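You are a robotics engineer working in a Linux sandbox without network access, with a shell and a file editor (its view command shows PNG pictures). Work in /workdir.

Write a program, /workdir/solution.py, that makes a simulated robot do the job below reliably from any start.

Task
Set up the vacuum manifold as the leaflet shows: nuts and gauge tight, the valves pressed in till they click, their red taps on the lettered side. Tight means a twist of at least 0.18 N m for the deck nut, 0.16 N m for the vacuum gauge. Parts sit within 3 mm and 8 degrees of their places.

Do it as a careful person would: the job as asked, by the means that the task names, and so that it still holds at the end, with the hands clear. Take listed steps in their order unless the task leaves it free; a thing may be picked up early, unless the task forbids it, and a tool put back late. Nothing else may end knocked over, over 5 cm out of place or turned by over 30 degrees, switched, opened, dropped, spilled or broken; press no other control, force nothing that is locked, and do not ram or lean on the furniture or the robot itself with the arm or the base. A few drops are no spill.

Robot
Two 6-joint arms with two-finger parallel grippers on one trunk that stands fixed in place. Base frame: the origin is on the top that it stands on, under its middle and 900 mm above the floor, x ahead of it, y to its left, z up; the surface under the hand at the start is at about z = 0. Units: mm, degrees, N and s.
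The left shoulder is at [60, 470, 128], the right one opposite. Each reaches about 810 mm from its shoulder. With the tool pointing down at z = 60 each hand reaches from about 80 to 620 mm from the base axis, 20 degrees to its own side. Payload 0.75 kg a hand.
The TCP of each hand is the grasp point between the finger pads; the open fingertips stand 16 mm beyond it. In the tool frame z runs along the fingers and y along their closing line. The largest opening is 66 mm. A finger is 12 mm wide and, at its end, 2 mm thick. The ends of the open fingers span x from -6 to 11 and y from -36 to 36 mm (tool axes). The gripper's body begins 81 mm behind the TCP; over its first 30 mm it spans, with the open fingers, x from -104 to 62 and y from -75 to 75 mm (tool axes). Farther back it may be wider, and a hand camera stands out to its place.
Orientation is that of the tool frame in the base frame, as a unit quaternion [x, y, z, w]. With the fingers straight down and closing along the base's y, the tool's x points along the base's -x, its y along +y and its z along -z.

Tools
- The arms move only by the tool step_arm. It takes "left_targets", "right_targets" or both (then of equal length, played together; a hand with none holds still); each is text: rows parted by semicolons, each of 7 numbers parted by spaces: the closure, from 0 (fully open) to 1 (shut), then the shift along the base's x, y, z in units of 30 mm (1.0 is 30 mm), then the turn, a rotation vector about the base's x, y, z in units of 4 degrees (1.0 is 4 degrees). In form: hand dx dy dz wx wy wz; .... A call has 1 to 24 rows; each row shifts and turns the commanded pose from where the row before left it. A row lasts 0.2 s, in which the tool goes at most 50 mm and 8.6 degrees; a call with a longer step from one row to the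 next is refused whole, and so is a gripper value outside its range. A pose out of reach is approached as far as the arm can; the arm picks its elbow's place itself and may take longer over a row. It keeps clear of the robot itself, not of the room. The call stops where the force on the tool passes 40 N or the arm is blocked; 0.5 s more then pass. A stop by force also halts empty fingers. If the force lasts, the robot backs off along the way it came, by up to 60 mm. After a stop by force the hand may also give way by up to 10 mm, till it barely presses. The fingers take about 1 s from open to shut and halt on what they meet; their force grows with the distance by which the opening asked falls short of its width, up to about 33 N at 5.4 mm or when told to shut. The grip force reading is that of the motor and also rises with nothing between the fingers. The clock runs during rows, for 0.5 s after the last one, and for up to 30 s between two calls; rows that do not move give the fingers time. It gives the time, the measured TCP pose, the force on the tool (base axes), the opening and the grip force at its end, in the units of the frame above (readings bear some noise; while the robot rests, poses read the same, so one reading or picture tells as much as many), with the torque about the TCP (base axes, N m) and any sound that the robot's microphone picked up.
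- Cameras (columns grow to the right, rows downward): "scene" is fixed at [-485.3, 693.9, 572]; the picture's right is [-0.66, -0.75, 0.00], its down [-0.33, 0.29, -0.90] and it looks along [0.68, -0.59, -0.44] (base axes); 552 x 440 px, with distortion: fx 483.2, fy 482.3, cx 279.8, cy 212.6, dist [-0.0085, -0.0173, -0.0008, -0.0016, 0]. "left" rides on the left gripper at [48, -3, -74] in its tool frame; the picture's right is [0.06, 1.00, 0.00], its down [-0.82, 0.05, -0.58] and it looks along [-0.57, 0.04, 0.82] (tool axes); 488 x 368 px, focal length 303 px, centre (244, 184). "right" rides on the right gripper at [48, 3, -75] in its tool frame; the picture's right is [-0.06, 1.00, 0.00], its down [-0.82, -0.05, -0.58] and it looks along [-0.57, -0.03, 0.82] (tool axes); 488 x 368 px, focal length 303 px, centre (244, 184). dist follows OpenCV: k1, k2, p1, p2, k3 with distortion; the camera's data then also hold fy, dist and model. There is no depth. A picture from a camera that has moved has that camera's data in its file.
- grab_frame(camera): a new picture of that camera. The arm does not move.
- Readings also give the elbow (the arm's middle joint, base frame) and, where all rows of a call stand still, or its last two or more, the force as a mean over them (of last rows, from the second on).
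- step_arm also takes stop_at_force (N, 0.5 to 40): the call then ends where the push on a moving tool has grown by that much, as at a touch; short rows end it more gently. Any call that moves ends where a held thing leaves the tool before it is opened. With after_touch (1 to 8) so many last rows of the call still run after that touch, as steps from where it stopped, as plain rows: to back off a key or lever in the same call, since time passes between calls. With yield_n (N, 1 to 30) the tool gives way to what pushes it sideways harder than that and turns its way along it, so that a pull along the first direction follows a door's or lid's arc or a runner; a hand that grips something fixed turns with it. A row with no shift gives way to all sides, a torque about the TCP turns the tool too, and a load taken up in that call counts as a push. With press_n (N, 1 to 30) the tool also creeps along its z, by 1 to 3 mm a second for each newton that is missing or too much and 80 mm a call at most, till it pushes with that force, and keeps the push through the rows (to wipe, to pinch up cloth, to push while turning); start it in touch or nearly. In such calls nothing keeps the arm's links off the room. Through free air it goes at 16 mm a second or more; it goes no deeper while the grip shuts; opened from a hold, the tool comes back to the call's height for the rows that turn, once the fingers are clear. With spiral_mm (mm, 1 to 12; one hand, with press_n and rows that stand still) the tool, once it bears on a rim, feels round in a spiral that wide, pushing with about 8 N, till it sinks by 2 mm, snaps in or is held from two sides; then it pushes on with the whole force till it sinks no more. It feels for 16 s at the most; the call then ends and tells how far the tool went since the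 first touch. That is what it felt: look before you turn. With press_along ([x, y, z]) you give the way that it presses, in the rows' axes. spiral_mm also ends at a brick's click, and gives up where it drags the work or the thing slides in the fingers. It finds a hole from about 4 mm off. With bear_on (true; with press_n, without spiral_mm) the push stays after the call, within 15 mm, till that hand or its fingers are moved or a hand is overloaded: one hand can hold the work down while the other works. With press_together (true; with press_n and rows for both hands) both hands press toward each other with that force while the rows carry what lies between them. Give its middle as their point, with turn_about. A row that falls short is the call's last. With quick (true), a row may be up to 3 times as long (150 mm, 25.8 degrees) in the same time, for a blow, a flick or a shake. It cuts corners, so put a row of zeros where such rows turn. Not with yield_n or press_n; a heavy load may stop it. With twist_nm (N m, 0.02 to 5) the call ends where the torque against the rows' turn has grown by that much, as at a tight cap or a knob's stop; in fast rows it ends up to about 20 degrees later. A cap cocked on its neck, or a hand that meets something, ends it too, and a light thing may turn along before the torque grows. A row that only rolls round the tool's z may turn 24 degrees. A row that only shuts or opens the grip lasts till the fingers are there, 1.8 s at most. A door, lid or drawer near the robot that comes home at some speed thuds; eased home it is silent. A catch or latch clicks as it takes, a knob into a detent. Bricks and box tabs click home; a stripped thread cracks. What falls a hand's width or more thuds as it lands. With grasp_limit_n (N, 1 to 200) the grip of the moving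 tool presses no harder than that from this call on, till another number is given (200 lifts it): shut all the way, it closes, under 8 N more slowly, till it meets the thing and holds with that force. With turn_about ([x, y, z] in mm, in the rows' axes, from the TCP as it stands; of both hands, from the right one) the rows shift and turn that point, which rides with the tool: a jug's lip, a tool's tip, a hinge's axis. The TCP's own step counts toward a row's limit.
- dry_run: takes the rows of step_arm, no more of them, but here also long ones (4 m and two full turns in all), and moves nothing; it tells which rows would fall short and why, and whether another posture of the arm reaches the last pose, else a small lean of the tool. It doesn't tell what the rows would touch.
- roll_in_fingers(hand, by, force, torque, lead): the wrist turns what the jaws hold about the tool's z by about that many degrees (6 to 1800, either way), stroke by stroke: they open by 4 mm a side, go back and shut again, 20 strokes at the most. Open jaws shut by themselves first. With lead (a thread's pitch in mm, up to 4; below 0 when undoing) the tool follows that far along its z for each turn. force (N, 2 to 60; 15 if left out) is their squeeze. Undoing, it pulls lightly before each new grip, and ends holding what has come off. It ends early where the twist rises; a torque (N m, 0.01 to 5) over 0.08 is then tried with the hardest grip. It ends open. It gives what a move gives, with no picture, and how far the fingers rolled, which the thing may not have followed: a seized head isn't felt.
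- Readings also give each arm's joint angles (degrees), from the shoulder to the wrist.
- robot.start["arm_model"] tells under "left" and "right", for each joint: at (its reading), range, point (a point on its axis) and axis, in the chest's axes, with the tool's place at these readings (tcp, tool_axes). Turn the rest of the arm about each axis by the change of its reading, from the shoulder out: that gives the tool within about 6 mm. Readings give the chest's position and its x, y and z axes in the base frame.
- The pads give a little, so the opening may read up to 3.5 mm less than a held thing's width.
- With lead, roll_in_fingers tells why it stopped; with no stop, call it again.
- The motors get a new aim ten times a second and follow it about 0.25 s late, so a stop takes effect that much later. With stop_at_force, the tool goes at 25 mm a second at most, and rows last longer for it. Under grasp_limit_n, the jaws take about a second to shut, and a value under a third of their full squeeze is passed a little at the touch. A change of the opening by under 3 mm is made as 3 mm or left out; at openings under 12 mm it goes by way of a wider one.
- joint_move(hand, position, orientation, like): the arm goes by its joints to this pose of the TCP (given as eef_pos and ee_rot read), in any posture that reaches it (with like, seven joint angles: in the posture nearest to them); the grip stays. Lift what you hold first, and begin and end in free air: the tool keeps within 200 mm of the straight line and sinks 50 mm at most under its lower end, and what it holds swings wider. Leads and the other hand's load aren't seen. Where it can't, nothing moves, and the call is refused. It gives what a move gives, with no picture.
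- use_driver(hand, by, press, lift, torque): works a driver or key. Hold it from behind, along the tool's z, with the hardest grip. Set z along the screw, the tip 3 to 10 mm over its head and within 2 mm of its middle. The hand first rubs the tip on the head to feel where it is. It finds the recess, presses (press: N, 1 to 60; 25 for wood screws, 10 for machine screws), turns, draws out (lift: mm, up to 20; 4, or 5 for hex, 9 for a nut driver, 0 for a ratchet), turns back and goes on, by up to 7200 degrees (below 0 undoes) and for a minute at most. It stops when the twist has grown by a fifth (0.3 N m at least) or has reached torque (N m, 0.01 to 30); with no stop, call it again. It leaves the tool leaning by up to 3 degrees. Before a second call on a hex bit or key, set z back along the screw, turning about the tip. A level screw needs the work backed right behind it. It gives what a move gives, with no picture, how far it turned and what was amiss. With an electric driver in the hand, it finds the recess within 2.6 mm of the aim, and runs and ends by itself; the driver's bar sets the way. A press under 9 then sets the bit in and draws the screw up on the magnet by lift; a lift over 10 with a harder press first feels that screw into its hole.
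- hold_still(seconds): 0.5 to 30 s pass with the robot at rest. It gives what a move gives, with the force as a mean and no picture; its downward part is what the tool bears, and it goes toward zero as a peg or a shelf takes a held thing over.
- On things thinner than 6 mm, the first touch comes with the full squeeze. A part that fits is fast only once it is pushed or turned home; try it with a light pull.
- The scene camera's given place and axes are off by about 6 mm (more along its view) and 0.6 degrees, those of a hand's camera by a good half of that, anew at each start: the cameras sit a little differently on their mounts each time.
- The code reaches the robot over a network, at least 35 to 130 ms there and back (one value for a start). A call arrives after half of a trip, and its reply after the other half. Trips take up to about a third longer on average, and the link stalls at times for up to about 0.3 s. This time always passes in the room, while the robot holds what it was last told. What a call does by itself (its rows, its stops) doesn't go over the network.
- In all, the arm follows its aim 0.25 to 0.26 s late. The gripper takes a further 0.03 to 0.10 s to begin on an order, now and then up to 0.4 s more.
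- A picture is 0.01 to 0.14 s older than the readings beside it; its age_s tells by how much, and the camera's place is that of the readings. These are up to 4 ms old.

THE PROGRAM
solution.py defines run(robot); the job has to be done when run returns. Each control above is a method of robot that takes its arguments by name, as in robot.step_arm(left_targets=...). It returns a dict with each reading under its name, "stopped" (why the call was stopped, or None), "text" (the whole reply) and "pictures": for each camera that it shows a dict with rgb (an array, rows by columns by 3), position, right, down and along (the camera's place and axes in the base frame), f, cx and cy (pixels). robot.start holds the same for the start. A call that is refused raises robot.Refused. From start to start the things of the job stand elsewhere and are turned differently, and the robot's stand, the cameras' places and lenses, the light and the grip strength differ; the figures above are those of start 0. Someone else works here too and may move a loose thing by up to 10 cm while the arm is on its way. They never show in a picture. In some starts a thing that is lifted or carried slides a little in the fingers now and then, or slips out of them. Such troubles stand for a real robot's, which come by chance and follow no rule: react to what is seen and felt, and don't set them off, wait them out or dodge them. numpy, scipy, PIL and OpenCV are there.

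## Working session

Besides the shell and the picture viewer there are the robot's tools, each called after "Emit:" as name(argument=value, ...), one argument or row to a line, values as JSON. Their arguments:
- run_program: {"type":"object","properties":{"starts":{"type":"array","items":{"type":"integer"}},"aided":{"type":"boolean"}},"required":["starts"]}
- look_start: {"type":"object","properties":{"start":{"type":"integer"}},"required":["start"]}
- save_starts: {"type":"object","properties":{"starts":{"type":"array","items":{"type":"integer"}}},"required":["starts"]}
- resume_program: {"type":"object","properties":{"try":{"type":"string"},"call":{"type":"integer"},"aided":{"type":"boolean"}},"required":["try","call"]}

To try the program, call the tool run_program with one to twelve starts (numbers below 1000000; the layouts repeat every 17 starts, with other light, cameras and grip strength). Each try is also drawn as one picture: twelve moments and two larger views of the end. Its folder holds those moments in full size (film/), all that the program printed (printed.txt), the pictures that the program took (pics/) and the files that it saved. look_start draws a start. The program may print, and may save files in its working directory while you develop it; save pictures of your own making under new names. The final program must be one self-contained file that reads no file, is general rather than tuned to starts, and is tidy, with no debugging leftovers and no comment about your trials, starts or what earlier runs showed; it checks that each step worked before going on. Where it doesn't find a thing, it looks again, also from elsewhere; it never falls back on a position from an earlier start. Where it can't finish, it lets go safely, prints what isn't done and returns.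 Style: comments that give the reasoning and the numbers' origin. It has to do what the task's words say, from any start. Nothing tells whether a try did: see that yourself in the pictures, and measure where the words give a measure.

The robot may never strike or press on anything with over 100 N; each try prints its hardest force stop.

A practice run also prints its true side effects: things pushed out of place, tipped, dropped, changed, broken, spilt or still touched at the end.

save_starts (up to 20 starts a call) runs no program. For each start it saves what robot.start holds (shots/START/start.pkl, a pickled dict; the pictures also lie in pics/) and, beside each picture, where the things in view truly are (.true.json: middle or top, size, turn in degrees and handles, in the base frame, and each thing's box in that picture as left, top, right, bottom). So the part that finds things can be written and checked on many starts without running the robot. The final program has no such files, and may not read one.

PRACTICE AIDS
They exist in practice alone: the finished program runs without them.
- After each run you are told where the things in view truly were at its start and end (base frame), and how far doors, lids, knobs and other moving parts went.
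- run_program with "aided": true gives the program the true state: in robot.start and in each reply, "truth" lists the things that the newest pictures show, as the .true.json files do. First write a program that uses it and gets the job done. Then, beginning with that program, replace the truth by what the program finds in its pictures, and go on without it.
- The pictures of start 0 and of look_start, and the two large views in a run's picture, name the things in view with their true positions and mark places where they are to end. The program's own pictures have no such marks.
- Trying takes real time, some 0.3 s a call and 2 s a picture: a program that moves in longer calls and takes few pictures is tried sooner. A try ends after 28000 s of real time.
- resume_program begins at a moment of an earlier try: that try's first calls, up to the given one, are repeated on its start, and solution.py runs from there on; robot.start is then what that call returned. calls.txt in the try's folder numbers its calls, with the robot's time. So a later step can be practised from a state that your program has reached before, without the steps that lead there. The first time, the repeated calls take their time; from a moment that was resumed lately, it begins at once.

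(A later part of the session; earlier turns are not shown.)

```bash
cd /workdir; wc -l src/*.py dev/*.py; cat src/a_geometry.py src/b_shapes.py
```

```text
    93 src/a_geometry.py
   231 src/b_shapes.py
   153 src/c_vision.py
   252 src/d_world.py
   354 src/e_arm.py
   165 src/f_bench.py
   228 src/g_hands.py
   116 src/h_job.py
    61 dev/ba0.py
    48 dev/ba1.py
    53 dev/ba2.py
     4 dev/build.py
    20 dev/cases.py
  1592 dev/core.py
  1570 dev/core_old.py
   124 dev/dbg.py
    91 dev/edge0.py
     9 dev/edit.py
    50 dev/fing.py
     9 dev/g.py
    28 dev/k1.py
    27 dev/k2.py
     8 dev/k3.py
    24 dev/k4.py
     6 dev/k5.py
    20 dev/k6.py
    39 dev/kin0.py
    29 dev/lib0.py
    14 dev/mont.py
    17 dev/ortho.py
    14 dev/ov.py
     6 dev/ov2.py
    27 dev/replay.py
    36 dev/ring.py
    17 dev/scene.py
    64 dev/shapes0.py
     9 dev/show.py
    11 dev/slides.py
    12 dev/sum.py
    39 dev/t_bench.py
    11 dev/t_cal.py
    11 dev/t_case.py
    30 dev/t_cmd.py
    21 dev/t_find.py
    17 dev/t_fing.py
     6 dev/t_match.py
    63 dev/t_plan.py
    13 dev/t_reach.py
    30 dev/t_rec.py
    25 dev/t_score.py
    26 dev/t_score2.py
    22 dev/t_stiff.py
    12 dev/t_survey.py
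    11 dev/v.py
    19 dev/vis0.py
    12 dev/zoom.py
  5999 total
"""Sets up the vacuum manifold: trough, deck, nuts, gauge, valves, columns, funnels.

The arms' readings are off by centimetres while the fits leave about a millimetre.  So the parts
are modelled by their edges, and every hand picture refines, in one Kalman filter, where the parts
are, how they sit in the fingers and what the errors of the arms and cameras are.
Units: mm, degrees (radians inside twists), N.  Poses are 4 x 4 matrices.
"""
from collections import namedtuple
from functools import partial
from itertools import product

import cv2
import numpy as np
from scipy.spatial.transform import Rotation

UP = np.array([0.0, 0.0, 1.0])
DEG = np.pi / 180


class Trouble(Exception):
    """A step that could not be done."""


# ---------------------------------------------------------------------------- geometry

def frame(rotation=None, origin=(0, 0, 0)):
    pose = np.eye(4)
    pose[:3, 3] = origin
    if rotation is not None:
        pose[:3, :3] = rotation
    return pose


def rotation_of(vector):
    return cv2.Rodrigues(np.array(vector, float))[0]


def vector_of(rotation):
    return Rotation.from_matrix(rotation).as_rotvec()


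def at(x=0.0, y=0.0, z=0.0, yaw=0.0):
    return frame(rotation_of(UP * yaw * DEG), (x, y, z))


def inv(pose):
    return frame(pose[:3, :3].T, -pose[:3, :3].T @ pose[:3, 3])


def exp(twist):
    return frame(rotation_of(twist[3:]), twist[:3])


def apply(pose, points):
    return np.asarray(points, float) @ pose[:3, :3].T + pose[:3, 3]


def gap(start, end):
    """The shift and the turn, in world axes, that lead from one pose to another."""
    return np.r_[end[:3, 3] - start[:3, 3], vector_of(end[:3, :3] @ start[:3, :3].T)]


def adjoint(pose):
    """Turns a small motion in a frame's own axes into one about the world's origin."""
    rotation = pose[:3, :3]
    out = np.zeros((6, 6))
    out[:3, :3] = out[3:, 3:] = rotation
    out[:3, 3:] = np.cross(pose[:3, 3], rotation.T).T
    return out


def yaw_of(pose):
    return np.arctan2(pose[1, 0], pose[0, 0]) / DEG


def tilt_of(pose):
    return np.arccos(np.clip(abs(pose[2, 2]), 0, 1)) / DEG


def wrap(angle, period=360):
    return (angle + period / 2) % period - period / 2


def spread(shift, turn):
    """Standard deviations of a twist, from mm and degrees (one value or one per axis)."""
    return np.r_[np.broadcast_to(shift, 3), np.broadcast_to(turn, 3) * DEG]


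def pointing(x, y, z, yaw=0.0, lean=0.0):
    """A tool pose with the fingers down; the camera looks towards yaw, and lean tips them so."""
    return at(x, y, z, yaw) @ frame(rotation_of([0, (180 - lean) * DEG, 0]))


# ---------------------------------------------------------------------------- the parts' edges

# How the colour changes across an edge: the weights of red, green and blue that are larger on
# the inner side.  ANY takes either sign; NONE marks an edge that does not show.
ANY, LIGHT, DARK, BLUE, WARM, RED, GREEN, NONE = range(8)
TINT = np.array([[1 / 3] * 3, [1 / 3] * 3, [-1 / 3] * 3, [-.6, 0, .6], [.6, 0, -.6],
                 [.6, -.6, 0], [-.4, .8, -.4], [0, 0, 0]], np.float32)


class Shape:
    """Points on a part's edges, and boxes and drums for what it hides.

    A row holds the point, the edge's direction, the normals of its two faces, the outward
    direction, the colour change as an outline and as a fold, and the edge's number.
    """

    def __init__(self):
        self.rows = np.zeros((0, 18))
        self.tubes, self.boxes, self.drums = [], [], []

    def add(self, points, along, face1, face2, outward, rim, fold):
        vectors = [np.broadcast_to(v, points.shape) for v in (along, face1, face2, outward)]
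        marks = np.tile([rim, fold, len(self.rows)], (len(points), 1))
        self.rows = np.vstack([self.rows, np.hstack([points, *vectors, marks])])

    def line(self, start, end, face1, face2, rim=ANY, fold=ANY, step=2.0):
        start, end = np.array(start, float), np.array(end, float)
        length = np.linalg.norm(end - start)
        count = max(2, round(length / step))
        points = start + (np.arange(count)[:, None] + .5) / count * (end - start)
        self.add(points, (end - start) / length, face1, face2, np.add(face1, face2), rim, fold)

    def box(self, low, high, rim=ANY, fold=ANY, solid=True, upright=True, foot=True, step=2.0):
        corners, axes = np.array([low, high], float), np.eye(3)
        for axis in range(3 if upright else 2):
            i, j = [k for k in range(3) if k != axis]
            for side_i in (0, 1):
                for side_j in (0, 1) if foot or axis == 2 else (1,):
                    ends = corners.copy()
                    ends[:, i], ends[:, j] = corners[side_i, i], corners[side_j, j]
                    self.line(*ends, axes[i] * (2 * side_i - 1), axes[j] * (2 * side_j - 1),
                              rim, fold, step)
        if solid:
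            self.boxes.append(corners)

    def hollow(self, x, half_length, half_width, z):
        """The upper edge of a rectangular recess."""
        for side in (-1, 1):
            dx, dy = side * half_length, side * half_width
            self.line((x - half_length, dy, z), (x + half_length, dy, z), UP, (0, -side, 0))
            self.line((x + dx, -half_width, z), (x + dx, half_width, z), UP, (-side, 0, 0))

    def ring(self, radius, z, rim=ANY, fold=ANY, face=1, x=0.0):
        """The upper (face 1) or lower (face -1) rim of a cylinder, or a flat circle (face 0)."""
        angle = np.linspace(0, 2 * np.pi, int(np.clip(6 * radius, 16, 90)), endpoint=False)
        out = np.c_[np.cos(angle), np.sin(angle), 0 * angle]
        faces = (UP * face, out, out + UP * face, rim, fold) if face else (UP, UP, out, rim, rim)
        self.add((x, 0, z) + radius * out, np.cross(UP, out), *faces)

    def tube(self, radius, low, high, kind=ANY, x=0.0):
        self.tubes.append((x, radius, low, high, kind))
        self.drums.append((x, radius, low, high))

    def edges(self, eye):
        """All rows, with the outlines of the cylinders as they show from this place."""
        rows = [self.rows]
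        for number, (x, radius, low, high, kind) in enumerate(self.tubes):
            toward = np.r_[eye[0] - x, eye[1], 0]
            distance = max(np.linalg.norm(toward), radius * 1.01)
            toward /= distance
            for side in (-1, 1):
                out = rotation_of(UP * side * np.arccos(radius / distance)) @ toward
                heights = np.arange(low + .6, high, 1.2)
                block = np.tile(np.r_[(x, 0, 0) + radius * out, UP, toward, -toward, out,
                                      kind, kind, -1 - number], (len(heights), 1))
                block[:, 2] = heights
                rows.append(block)
        return np.vstack(rows)

    def corners(self):
        """The corners of a box round it."""
        low, high = self.rows[:, :3].min(0) * (1, 1, 0), self.rows[:, :3].max(0)
        return np.array([low, high])

    def hides(self, points, eye):
        """Which points lie behind the solids; these are shrunk so as to spare their own edges."""
        ray = eye - points
        ray[np.abs(ray) < 1e-6] = 1e-6
        hidden = np.zeros(len(points), bool)
        for low, high in self.boxes:
            a, b = (low + .3 - points) / ray, (high - .3 - points) / ray
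            enter, leave = np.minimum(a, b).max(1), np.maximum(a, b).min(1)
            hidden |= (leave > np.maximum(enter, 0)) & (enter < 1)
        for x, radius, low, high in self.drums:
            offset = points[:, :2] - (x, 0)
            square, mixed = (ray[:, :2] ** 2).sum(1), (offset * ray[:, :2]).sum(1)
            root = mixed ** 2 - square * ((offset ** 2).sum(1) - (radius - .3) ** 2)
            half = np.sqrt(np.maximum(root, 0))
            a, b = (low + .3 - points[:, 2]) / ray[:, 2], (high - .3 - points[:, 2]) / ray[:, 2]
            enter = np.maximum((-mixed - half) / square, np.minimum(a, b))
            leave = np.minimum((-mixed + half) / square, np.maximum(a, b))
            hidden |= (root > 0) & (leave > np.maximum(enter, 0)) & (enter < 1)
        return hidden


# The parts' sizes were measured in pictures.  Each origin is under the part's middle.
# The base's x runs towards the gauge post; its lettered side, opposite the barb, faces -y.
BODY_X, BODY_TOP, STUD_TOP = -30.0, 60.0, 84.0
POST_X, POST_TOP, BRASS_TOP = 142.6, 50.0, 61.0
STUDS = (-105.0, 105.0)                       # along the deck, from its middle
PORTS = (-60.0, -20.0, 20.0, 60.0)
RACK_HOLES = (-67.5, -22.5, 22.5, 67.5)
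DECK_TOP, TROUGH_TOP, NUT_TOP, GAUGE_TOP = 12.0, 43.0, 15.0, 35.0
VALVE_TOP, COLUMN_TOP, FUNNEL_TOP = 41.0, 36.0, 58.0


def base_shape():
    shape = Shape()
    top = BODY_TOP - .4                       # what shows as the edge is the middle of a chamfer
    shape.box((-164.7, -49.5, 0), (164.7, 49.5, 9.5), upright=False, foot=False)
    shape.box((BODY_X - 119.9, -28.8, 9.5), (BODY_X + 119.9, 28.8, top), solid=False)
    shape.hollow(BODY_X, 90.2, 24.2, top)
    for low, high in (((-120, -29), (120, -24.2)), ((-120, 24.2), (120, 29)),
                      ((-120, -29), (-90.2, 29)), ((90.2, -29), (120, 29))):
        shape.boxes.append(np.array([(*low, 0), (*high, top)]) + (BODY_X, 0, 0))
    for stud in STUDS:
        shape.tube(2.9, top, STUD_TOP - .5, x=BODY_X + stud)
        shape.ring(2.9, STUD_TOP - .5, fold=NONE, x=BODY_X + stud)
        shape.ring(2.9, top, face=-1, x=BODY_X + stud)
    shape.tube(3, POST_TOP, BRASS_TOP, WARM, POST_X)
    shape.ring(3, BRASS_TOP, WARM, NONE, x=POST_X)
    shape.ring(3, POST_TOP, WARM, face=-1, x=POST_X)
    for k in range(6):
        first, face, corner, next_face = (at(yaw=60 * k + 30 * i)[:3, 0] for i in (1, 2, 3, 4))
        first, corner = 12 * first + (POST_X, 0, 0), 12 * corner + (POST_X, 0, 0)
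        shape.line(first + UP * POST_TOP, corner + UP * POST_TOP, UP, face)
        shape.line(corner + UP * 10, corner + UP * POST_TOP, face, next_face)
    shape.drums.append((POST_X, 10.4, 0, POST_TOP))
    return shape


def deck_shape():
    shape = Shape()
    top = DECK_TOP - .2
    shape.box((-120, -29, 0), (120, 29, top), BLUE)
    for port in PORTS:
        shape.ring(8.55, top, WARM, face=0, x=port)       # white is warmer than the deck's blue
        shape.ring(3.2, top, DARK, face=0, x=port)
    for stud in STUDS:
        shape.ring(3.4, top, DARK, face=0, x=stud)
    return shape


def trough_shape():
    shape = Shape()
    top = TROUGH_TOP - .2
    shape.box((-87.8, -22.1, 2), (87.8, 22.1, top), WARM, upright=False)
    shape.hollow(0, 85.4, 19.7, top)
    for side in (-1, 1):
        shape.line((5.9 * side, -19.7, top), (5.9 * side, 19.7, top), UP, (side, 0, 0))
    return shape


def rack_shape(half_width):
    shape = Shape()
    shape.box((-89.7, -half_width, 0), (89.7, half_width, 18), foot=False)
    return shape


def nut_shape():
    shape = Shape()
    shape.ring(13, NUT_TOP - .1, DARK)
    shape.ring(3.2, NUT_TOP, DARK, face=0)
    shape.ring(13, 2.2, DARK, face=-1)
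    shape.tube(13, 2.2, NUT_TOP, DARK)
    return shape


def gauge_shape():
    shape = Shape()
    shape.ring(1.5, GAUGE_TOP, DARK, face=0)
    shape.ring(19.6, GAUGE_TOP, face=0)
    shape.ring(20.85, GAUGE_TOP - .1, fold=NONE)
    shape.ring(22, 33.55, rim=NONE)
    shape.ring(22, 17.9, face=-1)
    shape.tube(22, 17.9, 33.55)
    shape.tube(7.3, 0, 17.9, WARM)
    shape.ring(7.3, 0, WARM, face=-1)
    return shape


def valve_shape():
    """The tap is on its -y side."""
    shape = Shape()
    shape.ring(6.85, VALVE_TOP, face=0)
    shape.ring(4.8, VALVE_TOP, face=0)
    shape.ring(3.1, VALVE_TOP - 1.65, DARK, face=0)
    shape.tube(6.85, 10, VALVE_TOP - 1.65)
    shape.box((-8.8, -12.65, 17.2), (8.8, -10, 19.8), RED, NONE, step=1)
    return shape


def column_shape():
    shape = Shape()
    shape.ring(7.5, COLUMN_TOP, BLUE)
    shape.ring(5.8, COLUMN_TOP, DARK, face=0)
    shape.ring(4.3, COLUMN_TOP - 1.5, DARK, face=0)
    shape.tube(6.3, 10, COLUMN_TOP - 3)
    shape.ring(6.3, 10, face=-1)
    shape.drums.append((0, 7.5, COLUMN_TOP - 3, COLUMN_TOP - 1.5))
    return shape


def funnel_shape():
    shape = Shape()
    shape.ring(11.55, FUNNEL_TOP)
    shape.ring(9.65, FUNNEL_TOP, face=0)
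    shape.ring(11.55, 53, GREEN, GREEN, face=-1)
    shape.tube(11.55, 25, 53)
    shape.drums += [(0, 11.55, 53, FUNNEL_TOP - 1.5), (0, 9, 20, 25)]
    return shape


def finger_outline(opening, side):
    """A finger's outline as its camera sees it, in the tool frame, from the base of its far edge
    round the tip to its knuckle; fitted to pictures at several openings."""
    corners = np.array([(-25.4, 6.3, -45), (-2.56, -.1, 17), (7.3, .1, 17.5), (7.3, 1, 17.5),
                        (14.8, 17.5, -20), (17.4, 23.2, -33), (17.4, 120, -33)])
    return (corners + (0, opening / 2, 0)) * (1, side, 1)
```

```bash
cd /workdir; cat src/c_vision.py src/d_world.py
```

```text
# ---------------------------------------------------------------------------- pictures

class Picture:
    """A hand camera's picture, white-balanced, with the searches for edges in it."""

    def __init__(self, data):
        rgb = data["rgb"].astype(np.float32)
        sample = rgb[::4, ::4].reshape(-1, 3)
        light = sample.mean(1)
        grey = (light >= np.median(light)) & (np.ptp(sample, axis=1) < .4 * light + 1)
        # Most of what is bright is the grey bench or white paper: scale that to a neutral 150.
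        white = np.median(sample[grey] if grey.sum() > 50 else sample, 0) + 1
        self.rgb = cv2.GaussianBlur(rgb * (150 / white).astype(np.float32), (0, 0), .6)
        self.focal = data["f"]
        self.centre = np.array([data["cx"], data["cy"]]) - .5      # in pixel indices
        self.size = np.array(rgb.shape[1::-1])
        self.fingers = np.zeros(rgb.shape[:2], np.uint8)
        self.slopes = [cv2.Sobel(self.rgb, -1, *order, scale=.25) @ TINT.T for order in ((1, 0), (0, 1))]

    def project(self, points):
        return points[..., :2] / np.maximum(points[..., 2:], 1) * self.focal + self.centre

    def mask_fingers(self, tool_in_camera, opening):
        for side in (-1, 1):
            outline = self.project(apply(tool_in_camera, finger_outline(opening, side)))
            below = outline[1] + 3 * (outline[0] - outline[1])
            polygon = np.vstack([below, outline, (outline[-1, 0], below[1])])
            cv2.fillPoly(self.fingers, [polygon.round().astype(np.int32)], 1)
        self.fingers = cv2.dilate(self.fingers, np.ones((7, 7)))

    def shows(self, pixels):
        inside = ((pixels > 3) & (pixels < self.size - 4)).all(-1)
        u, v = np.moveaxis(np.clip(pixels.round().astype(int), 0, self.size - 1), -1, 0)
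        return inside & (self.fingers[v, u] == 0)

    def normals(self, pose, points, along, outward):
        """The pixels of edge points and the edges' outward normals there."""
        pixels = self.project(apply(pose, points))
        along, outward = (self.project(apply(pose, points + .05 * v)) - pixels
                          for v in (along, outward))
        normal = along[:, ::-1] * (1, -1) / (np.linalg.norm(along, axis=1)[:, None] + 1e-9)
        return pixels, normal * np.where((normal * outward).sum(1) < 0, -1, 1)[:, None]

    def visible(self, shape, pose, screens=()):
        """A shape's edge points that show, about 2.5 px apart: points, pixels, normals, kinds.

        The poses are in the camera's frame; screens are other shapes with theirs.
        """
        eye = inv(pose)[:3, 3]
        rows = shape.edges(eye)
        sight = eye - rows[:, :3]
        sight /= np.linalg.norm(sight, axis=1)[:, None]
        facing = np.array([(rows[:, k:k + 3] * sight).sum(1) for k in (6, 9)])
        rows[:, 15] = np.where(facing.min(0) > 0, rows[:, 16], rows[:, 15])
        seen = apply(pose, rows[:, :3])
        rows = rows[(facing.max(0) > .03) & (rows[:, 15] != NONE) & (seen[:, 2] > 20)
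                    & self.shows(self.project(seen))]
        for other, other_pose in [(shape, pose), *screens]:
            if len(rows):
                back = inv(other_pose)
                rows = rows[~other.hides(apply(back @ pose, rows[:, :3]), back[:3, 3])]
        pixels, normal = self.normals(pose, rows[:, :3], rows[:, 3:6], rows[:, 12:15])
        keep = np.unique(np.c_[pixels // 2.5, rows[:, 17]], axis=0, return_index=True)[1]
        return rows[keep, :3], pixels[keep], normal[keep], rows[keep, 15].astype(int)

    def search(self, pixels, normal, kind, reach):
        """The three strongest edges of the right kind along each normal: offsets, strengths."""
        steps = np.arange(-reach - 1, reach + 1.01, .5)
        profile = 0
        for aside in (-1, 0, 1):
            line = (pixels + aside * normal[:, ::-1] * (1, -1))[:, None]
            line = (line + steps[:, None] * normal[:, None]).astype(np.float32)
            profile += cv2.remap(self.rgb, line, None, cv2.INTER_CUBIC,
                                 borderMode=cv2.BORDER_REPLICATE) / 3
        value = np.einsum("ndc,nc->nd", profile, TINT[kind])
        slope = value[:, :-2] - value[:, 2:]
        slope = np.where(kind[:, None] == ANY, np.abs(slope), slope)
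        before, here, after = slope[:, :-2], slope[:, 1:-1], slope[:, 2:]
        peak = np.where((here >= before) & (here > after) & (here > 2.5), here, 0)  # over the grain
        offset = steps[2:-2] + .25 * (before - after) / np.minimum(before - 2 * here + after, -1e-6)
        best = np.argsort(-peak, 1)[:, :3]
        strength = np.take_along_axis(peak, best, 1)
        strength[strength < .25 * strength[:, :1]] = 0
        return np.where(strength > 0, np.take_along_axis(offset, best, 1), 99), strength

    def rate(self, pixels, normal, kind):
        """The edge scores of points; the pixels may hold many tries of them, one in each row."""
        u, v = np.moveaxis(np.clip(pixels.round().astype(int), 0, self.size - 1), -1, 0)
        (du, dv), (nx, ny) = (slope[v, u, kind] for slope in self.slopes), normal.T.astype(np.float32)
        return edge_score(du * nx + dv * ny, du * ny - dv * nx, kind) * (self.fingers[v, u] == 0)

    def scan(self, camera, parts, low, high, yaws, count=4):
        """The likeliest places of a thing that stands on the bench between two corners (x, y).

        Seen from above, the plane of a level edge shifts just as the thing does.  So the picture
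        is redrawn on each such plane and the edges are slid over it, turn by turn.
        """
        cell, margin = 2.0, 90
        rows = np.vstack([np.c_[apply(pose, shape.rows[:, :3]), shape.rows[:, 12:15] @ pose[:3, :3].T,
                                shape.rows[:, 15]][shape.rows[:, [8, 11]].max(1) > .9]
                          for shape, pose in parts])
        rows = rows[rows[:, 6] != NONE]
        for shape, pose in parts:
            rows = rows[~shape.hides(apply(inv(pose), rows[:, :3]), 1e5 * UP)]
        rows = rows[::1 + len(rows) // 200]
        xs, ys = (np.arange(a - margin * cell, b + margin * cell, cell) for a, b in zip(low, high))
        grid = np.stack(np.meshgrid(xs, ys, [0.0], indexing="ij"), -1)[:, :, 0]
        nx, ny = len(xs) - 2 * margin, len(ys) - 2 * margin
        planes, maps = {}, {}

        def response(z, kind, direction):
            if z not in planes:
                pixels = self.project(apply(inv(camera), grid + UP * z))
                flat = cv2.remap(cv2.GaussianBlur(self.rgb, (0, 0), .7), pixels.astype(np.float32),
                                 None, cv2.INTER_LINEAR)
                planes[z] = ([cv2.Sobel(flat, -1, *order, scale=.25) for order in ((0, 1), (1, 0))],
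                             cv2.erode(self.shows(pixels).astype(np.uint8), np.ones((3, 3))))
            if (z, kind, direction) not in maps:
                (dx, dy), shown = planes[z]
                dx, dy = dx @ TINT[kind], dy @ TINT[kind]
                c, s = np.cos(direction * np.pi / 12), np.sin(direction * np.pi / 12)
                value = edge_score(dx * c + dy * s, dx * s - dy * c, kind).astype(np.float32)
                # A point that shows no edge counts against the place; a hidden one is neutral.
                maps[z, kind, direction] = (cv2.dilate(value, np.ones((3, 3))) - .3) * shown
            return maps[z, kind, direction]

        best, best_yaw = np.full((nx, ny), -1e9, np.float32), np.zeros((nx, ny))
        for yaw in yaws:
            turn = at(yaw=yaw)
            cells = (apply(turn, rows[:, :3])[:, :2] / cell).round().astype(int) + margin
            out = apply(turn, rows[:, 3:6])
            directions = (np.arctan2(out[:, 1], out[:, 0]) * 12 / np.pi).round().astype(int) % 24
            score = np.zeros((nx, ny), np.float32)
            for (i, j), direction, row in zip(cells, directions, rows):
                score += response(round(row[2]), int(row[6]), direction)[i:i + nx, j:j + ny]
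            score = cv2.blur(score, (3, 3))
            best_yaw[score > best] = yaw
            best = np.maximum(best, score)
        places = []
        for _ in range(count):
            i, j = np.unravel_index(best.argmax(), best.shape)
            if best[i, j] > .25 * len(rows):
                places.append(at(xs[i + margin], ys[j + margin], 0, best_yaw[i, j]))
            best[max(i - 6, 0):i + 7, max(j - 6, 0):j + 7] = -1e9
        return places


def edge_score(across, along, kind):
    """Near 1 where the colour changes clearly, straight across the edge and in the right sense."""
    across = np.where(kind == ANY, np.abs(across), np.maximum(-across, 0))
    return across ** 2 / (across ** 2 + 8 * along ** 2 + 25)


# ---------------------------------------------------------------------------- the estimate

class Node:
    """A frame that hangs on another, or on the bench.  Its small errors are six of the states."""

    def __init__(self, world, name="", shape=None, hold=None):
        self.world, self.name, self.shape, self.hold = world, name, shape, hold
        self.parent, self.local, self.known = None, np.eye(4), False
        self.slot = world.new_states(6)
        world.nodes.append(self)

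    def pose(self):
        return self.parent.pose() @ self.local if self.parent else self.local

    def jacobian(self):
        """How the states move this frame in the world."""
        matrix = self.parent.jacobian() if self.parent else np.zeros((6, len(self.world.cov)))
        matrix[:, self.slot] += adjoint(self.pose())
        return matrix

    def nudge(self, change):
        self.local = self.local @ exp(change[self.slot])

    def root(self):
        """The lowest part of the stack that this one belongs to."""
        return self.parent.root() if self.parent and self.parent.shape else self

    def stack(self):
        return [part for part in self.world.parts() if part.root() is self]

    def put(self, parent, local, sigma):
        """Start afresh from this pose."""
        self.parent, self.local, self.known = parent, local, True
        self.world.cov[self.slot] = self.world.cov[:, self.slot] = 0
        self.loosen(sigma)
        return self

    def loosen(self, sigma, about=np.eye(4)):
        """Allow for a motion of this size in the axes of a frame, which is given in this one."""
        motion = adjoint(about) * sigma
        self.world.cov[self.slot, self.slot] += motion @ motion.T

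    def hand_to(self, parent, sigma):
        """Hang on another frame from now on, without moving."""
        pose, motion = self.pose(), self.jacobian()
        if parent:
            motion -= parent.jacobian()
        change = np.eye(len(self.world.cov))
        change[self.slot] = adjoint(inv(pose)) @ motion
        self.world.cov = change @ self.world.cov @ change.T
        self.parent, self.local = parent, inv(parent.pose()) @ pose if parent else pose
        self.loosen(sigma)


class World:
    """The poses of all frames with their joint covariance: an iterated Kalman filter."""

    # However many points a part shows, its model is only so exact.
    MODEL_ERROR = spread(.15, .1)

    def __init__(self):
        self.nodes, self.cov = [], np.zeros((0, 0))

    def new_states(self, count):
        self.cov = np.pad(self.cov, (0, count))
        return slice(len(self.cov) - count, len(self.cov))

    def save(self):
        return self.cov.copy(), [dict(vars(node)) for node in self.nodes]

    def restore(self, saved):
        self.cov = saved[0].copy()
        for node, values in zip(self.nodes, saved[1]):
            vars(node).update(values)

    def parts(self):
        return [node for node in self.nodes if node.shape and node.known]

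    def sightings(self, picture, camera, parts):
        """For each of these parts that should show: points, pixels, normals, kinds."""
        back = inv(camera.pose())
        poses = {part: back @ part.pose() for part in self.parts()}
        found = {}
        for part in parts:
            screens = [(other.shape, pose) for other, pose in poses.items() if other is not part]
            sighting = picture.visible(part.shape, poses[part], screens)
            if len(sighting[0]) >= 6:
                found[part] = sighting
        return found

    @staticmethod
    def gradients(picture, pose, points, normal):
        """How far the pixels go along their normals when the part moves in its own axes."""
        seen = apply(pose, points)
        slope = np.c_[normal, -(normal * seen[:, :2]).sum(1) / seen[:, 2]]
        slope = slope * picture.focal / seen[:, 2:] @ pose[:3, :3]
        return np.c_[slope, np.cross(points, slope)]

    @staticmethod
    def relative(part, camera):
        """How the states move a part against the camera, in the part's axes."""
        return adjoint(inv(part.pose())) @ (part.jacobian() - camera.jacobian())

    def nudge(self, change):
        for node in self.nodes:
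            node.nudge(change)

    def fit(self, picture, camera, sight, reaches, guess=0):
        """Move the states so that the edges which sight() lists lie on those of the picture.

        It begins at a guess of that move, and searches the edges within each reach (px) in turn.
        """
        size = len(self.cov)
        total, gain = np.zeros(size) + guess, self.cov
        self.nudge(total)
        for reach in reaches:
            matches = {}
            for part, (points, pixels, normal, kind) in sight().items():
                offset, strength = picture.search(pixels, normal, kind, reach)
                matches[part] = (points, normal, offset + (pixels * normal).sum(1)[:, None],
                                 np.minimum(strength / 10, 1), self.relative(part, camera))
            # The width of the robust weights shrinks from the search's reach to an edge's noise.
            for width in np.geomspace(reach, max(.6, reach / 6), 4):
                back = inv(camera.pose())
                information, pull = np.zeros((size, size)), np.zeros(size)
                for part, (points, normal, target, trust, motion) in matches.items():
                    pose = back @ part.pose()
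                    miss = target - (picture.project(apply(pose, points)) * normal).sum(1)[:, None]
                    weight = trust / (1 + (miss / width) ** 2) ** 2
                    pick = np.arange(len(points)), weight.argmax(1)
                    rows = self.gradients(picture, pose, points, normal)
                    weighted = rows.T * weight[pick] / (1.5 * width) ** 2
                    capped = np.linalg.solve(np.eye(6) + weighted @ rows * self.MODEL_ERROR ** 2,
                                             weighted)
                    information += motion.T @ (capped @ rows) @ motion
                    pull += motion.T @ (capped @ miss[pick])
                gain = np.linalg.solve(np.eye(size) + self.cov @ information, self.cov)
                change = gain @ (pull + information @ total) - total
                total += change
                self.nudge(change)
        self.cov = (gain + gain.T) / 2

    def guesses(self, picture, camera, sightings, count):
        """Moves of the states that lay a stack on the picture's edges, the best first.

        The three ways in which its place in the picture is least certain are tried on a grid.
        """
        body = next(iter(sightings))
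        pose, motion = inv(camera.pose()) @ body.pose(), self.relative(body, camera)
        points = np.vstack([apply(inv(body.pose()) @ part.pose(), seen[0]) for part, seen in sightings.items()])
        pixels, normal, kind = (np.concatenate([seen[k] for seen in sightings.values()]) for k in (1, 2, 3))
        every = slice(None, None, 1 + len(points) // 120)
        points, pixels, normal, kind = points[every], pixels[every], normal[every], kind[every]
        own = np.linalg.cholesky(motion @ self.cov @ motion.T + np.diag(spread(.01, .01) ** 2))
        flow = np.stack([self.gradients(picture, pose, points, np.tile(axis, (len(points), 1)))
                         for axis in np.eye(2)], 1).reshape(-1, 6) @ own
        _, sizes, ways = np.linalg.svd(flow / len(points) ** .5, full_matrices=False)
        spans = np.minimum(3 * sizes[:3], 60)
        step = max(1.5, (np.prod(2 * spans + 2) / 15000) ** (1 / 3))
        grid = np.stack(np.meshgrid(*(np.arange(-(span // step), span // step + 1) * step for span in spans)), -1)
        grid = grid.reshape(-1, 3)
        grid = grid[np.square(grid / sizes[:3]).sum(1) < 10]
        tries = grid / sizes[:3] @ ways[:3]
        score = picture.rate(pixels + (tries @ flow.T).reshape(len(tries), -1, 2), normal, kind).sum(1)
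        score *= np.exp(-.03 * np.square(tries).sum(1))
        for _ in range(count):
            best = score.argmax()
            if score[best] > 0:
                yield self.cov @ motion.T @ np.linalg.solve(own.T, tries[best])
            score[np.linalg.norm(grid - grid[best], axis=1) < 5] = 0

    def doubt(self, picture, camera, sightings):
        """How uncertain it is, in px, where these edges lie."""
        variance = []
        for part, (points, _, normal, _) in sightings.items():
            pose = inv(camera.pose()) @ part.pose()
            rows = self.gradients(picture, pose, points, normal) @ self.relative(part, camera)
            variance.extend(((rows @ self.cov) * rows).sum(1))
        return np.sqrt(np.percentile(variance, 85))

    def widen(self, part, camera):
        """Take the part's place against the camera as three times less certain."""
        motion = self.relative(part, camera)
        shared = self.cov @ motion.T
        self.cov = self.cov + 8 * shared @ np.linalg.solve(motion @ shared + np.eye(6) * 1e-9, shared.T)

    def match(self, picture, camera, stack, enough=.53, rounds=2):
        """Fit a stack of parts, after sliding it to where it matches best.

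        Short of a good fit, a second round searches more widely and has to do clearly better.
        Returns each part's counts of points; if none fits, nothing is learnt and None is returned.
        """
        sight = partial(self.sightings, picture, camera, stack)
        seen = sight()
        if not seen:
            return None
        start, best = self.save(), (enough, None, self.save())
        for handicap in (0, .07)[:rounds]:
            if best[0] > .68:
                break
            self.restore(start)
            if handicap:
                self.widen(stack[0].root(), camera)
            saved = self.save()
            # A long reach copes with a wrong turn or distance, a short one with edges close together.
            searches = [(12, 7, 4, 3, 2)] * int(handicap > 0 or self.doubt(picture, camera, seen) > 15)
            for guess, reaches in product(list(self.guesses(picture, camera, seen, 2)),
                                          searches + [(4, 3, 2), (2, 2, 2)]):
                self.restore(saved)
                self.fit(picture, camera, sight, reaches, guess)
                score, counts = self.agreement(picture, camera, stack)
                if score - handicap > best[0]:
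                    best = (score - handicap, counts, self.save())
                if best[0] > .72:
                    break
        self.restore(best[2])
        return best[1]

    def agreement(self, picture, camera, stack):
        """A score from 0 to 1, and for each part how many points should show and lie on an edge.

        A long part fits along its sides even in the wrong place.  So the score is the share of
        the evidence that the picture bears out, as a geometric mean over the six ways to move.
        """
        counts, evidence, root = {}, np.zeros((2, 6, 6)), stack[0].root().pose()
        for part, (points, pixels, normal, kind) in self.sightings(picture, camera, stack).items():
            offset = picture.search(pixels, normal, kind, 3)[0]
            offset = np.take_along_axis(offset, np.abs(offset).argmin(1)[:, None], 1)
            met = (np.abs(offset[:, 0]) < .9) & (picture.rate(pixels + offset * normal, normal, kind) > .2)
            counts[part] = np.array([len(pixels), met.sum()])
            rows = self.gradients(picture, inv(camera.pose()) @ root, apply(inv(root) @ part.pose(), points), normal)
            evidence += [rows.T @ rows, rows.T * np.maximum(met, .01) @ rows]
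        whole, borne = np.linalg.det(evidence + np.eye(6) * 1e-3)
        return (borne / whole) ** (1 / 6) * bool(counts), counts

    def update(self, picture, camera, wanted=None, ignored=None):
        """Learn from a picture, stack by stack; returns the lowest parts of those that fit."""
        stacks = {}
        parts = [part for part in self.parts() if part is not ignored]
        for part, seen in self.sightings(picture, camera, parts).items():
            stacks.setdefault(part.root(), {})[part] = seen
        sizes = {root: sum(len(seen[0]) for seen in stack.values()) for root, stack in stacks.items()}
        fitted = []
        for root in sorted(stacks, key=sizes.get, reverse=True):
            doubt = self.doubt(picture, camera, stacks[root])
            seen = apply(inv(camera.pose()) @ root.pose(), root.shape.rows[:, :3])
            share = picture.shows(picture.project(seen)).mean()
            # A glimpse of a thing can fit in a wrong place, so it only counts where well foreseen.
            if sizes[root] >= 30 and (root is wanted or doubt < (20 if share > .6 else 8)):
                if self.match(picture, camera, list(stacks[root]), rounds=1 + (root is wanted)):
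                    fitted.append(root)
        return fitted
```

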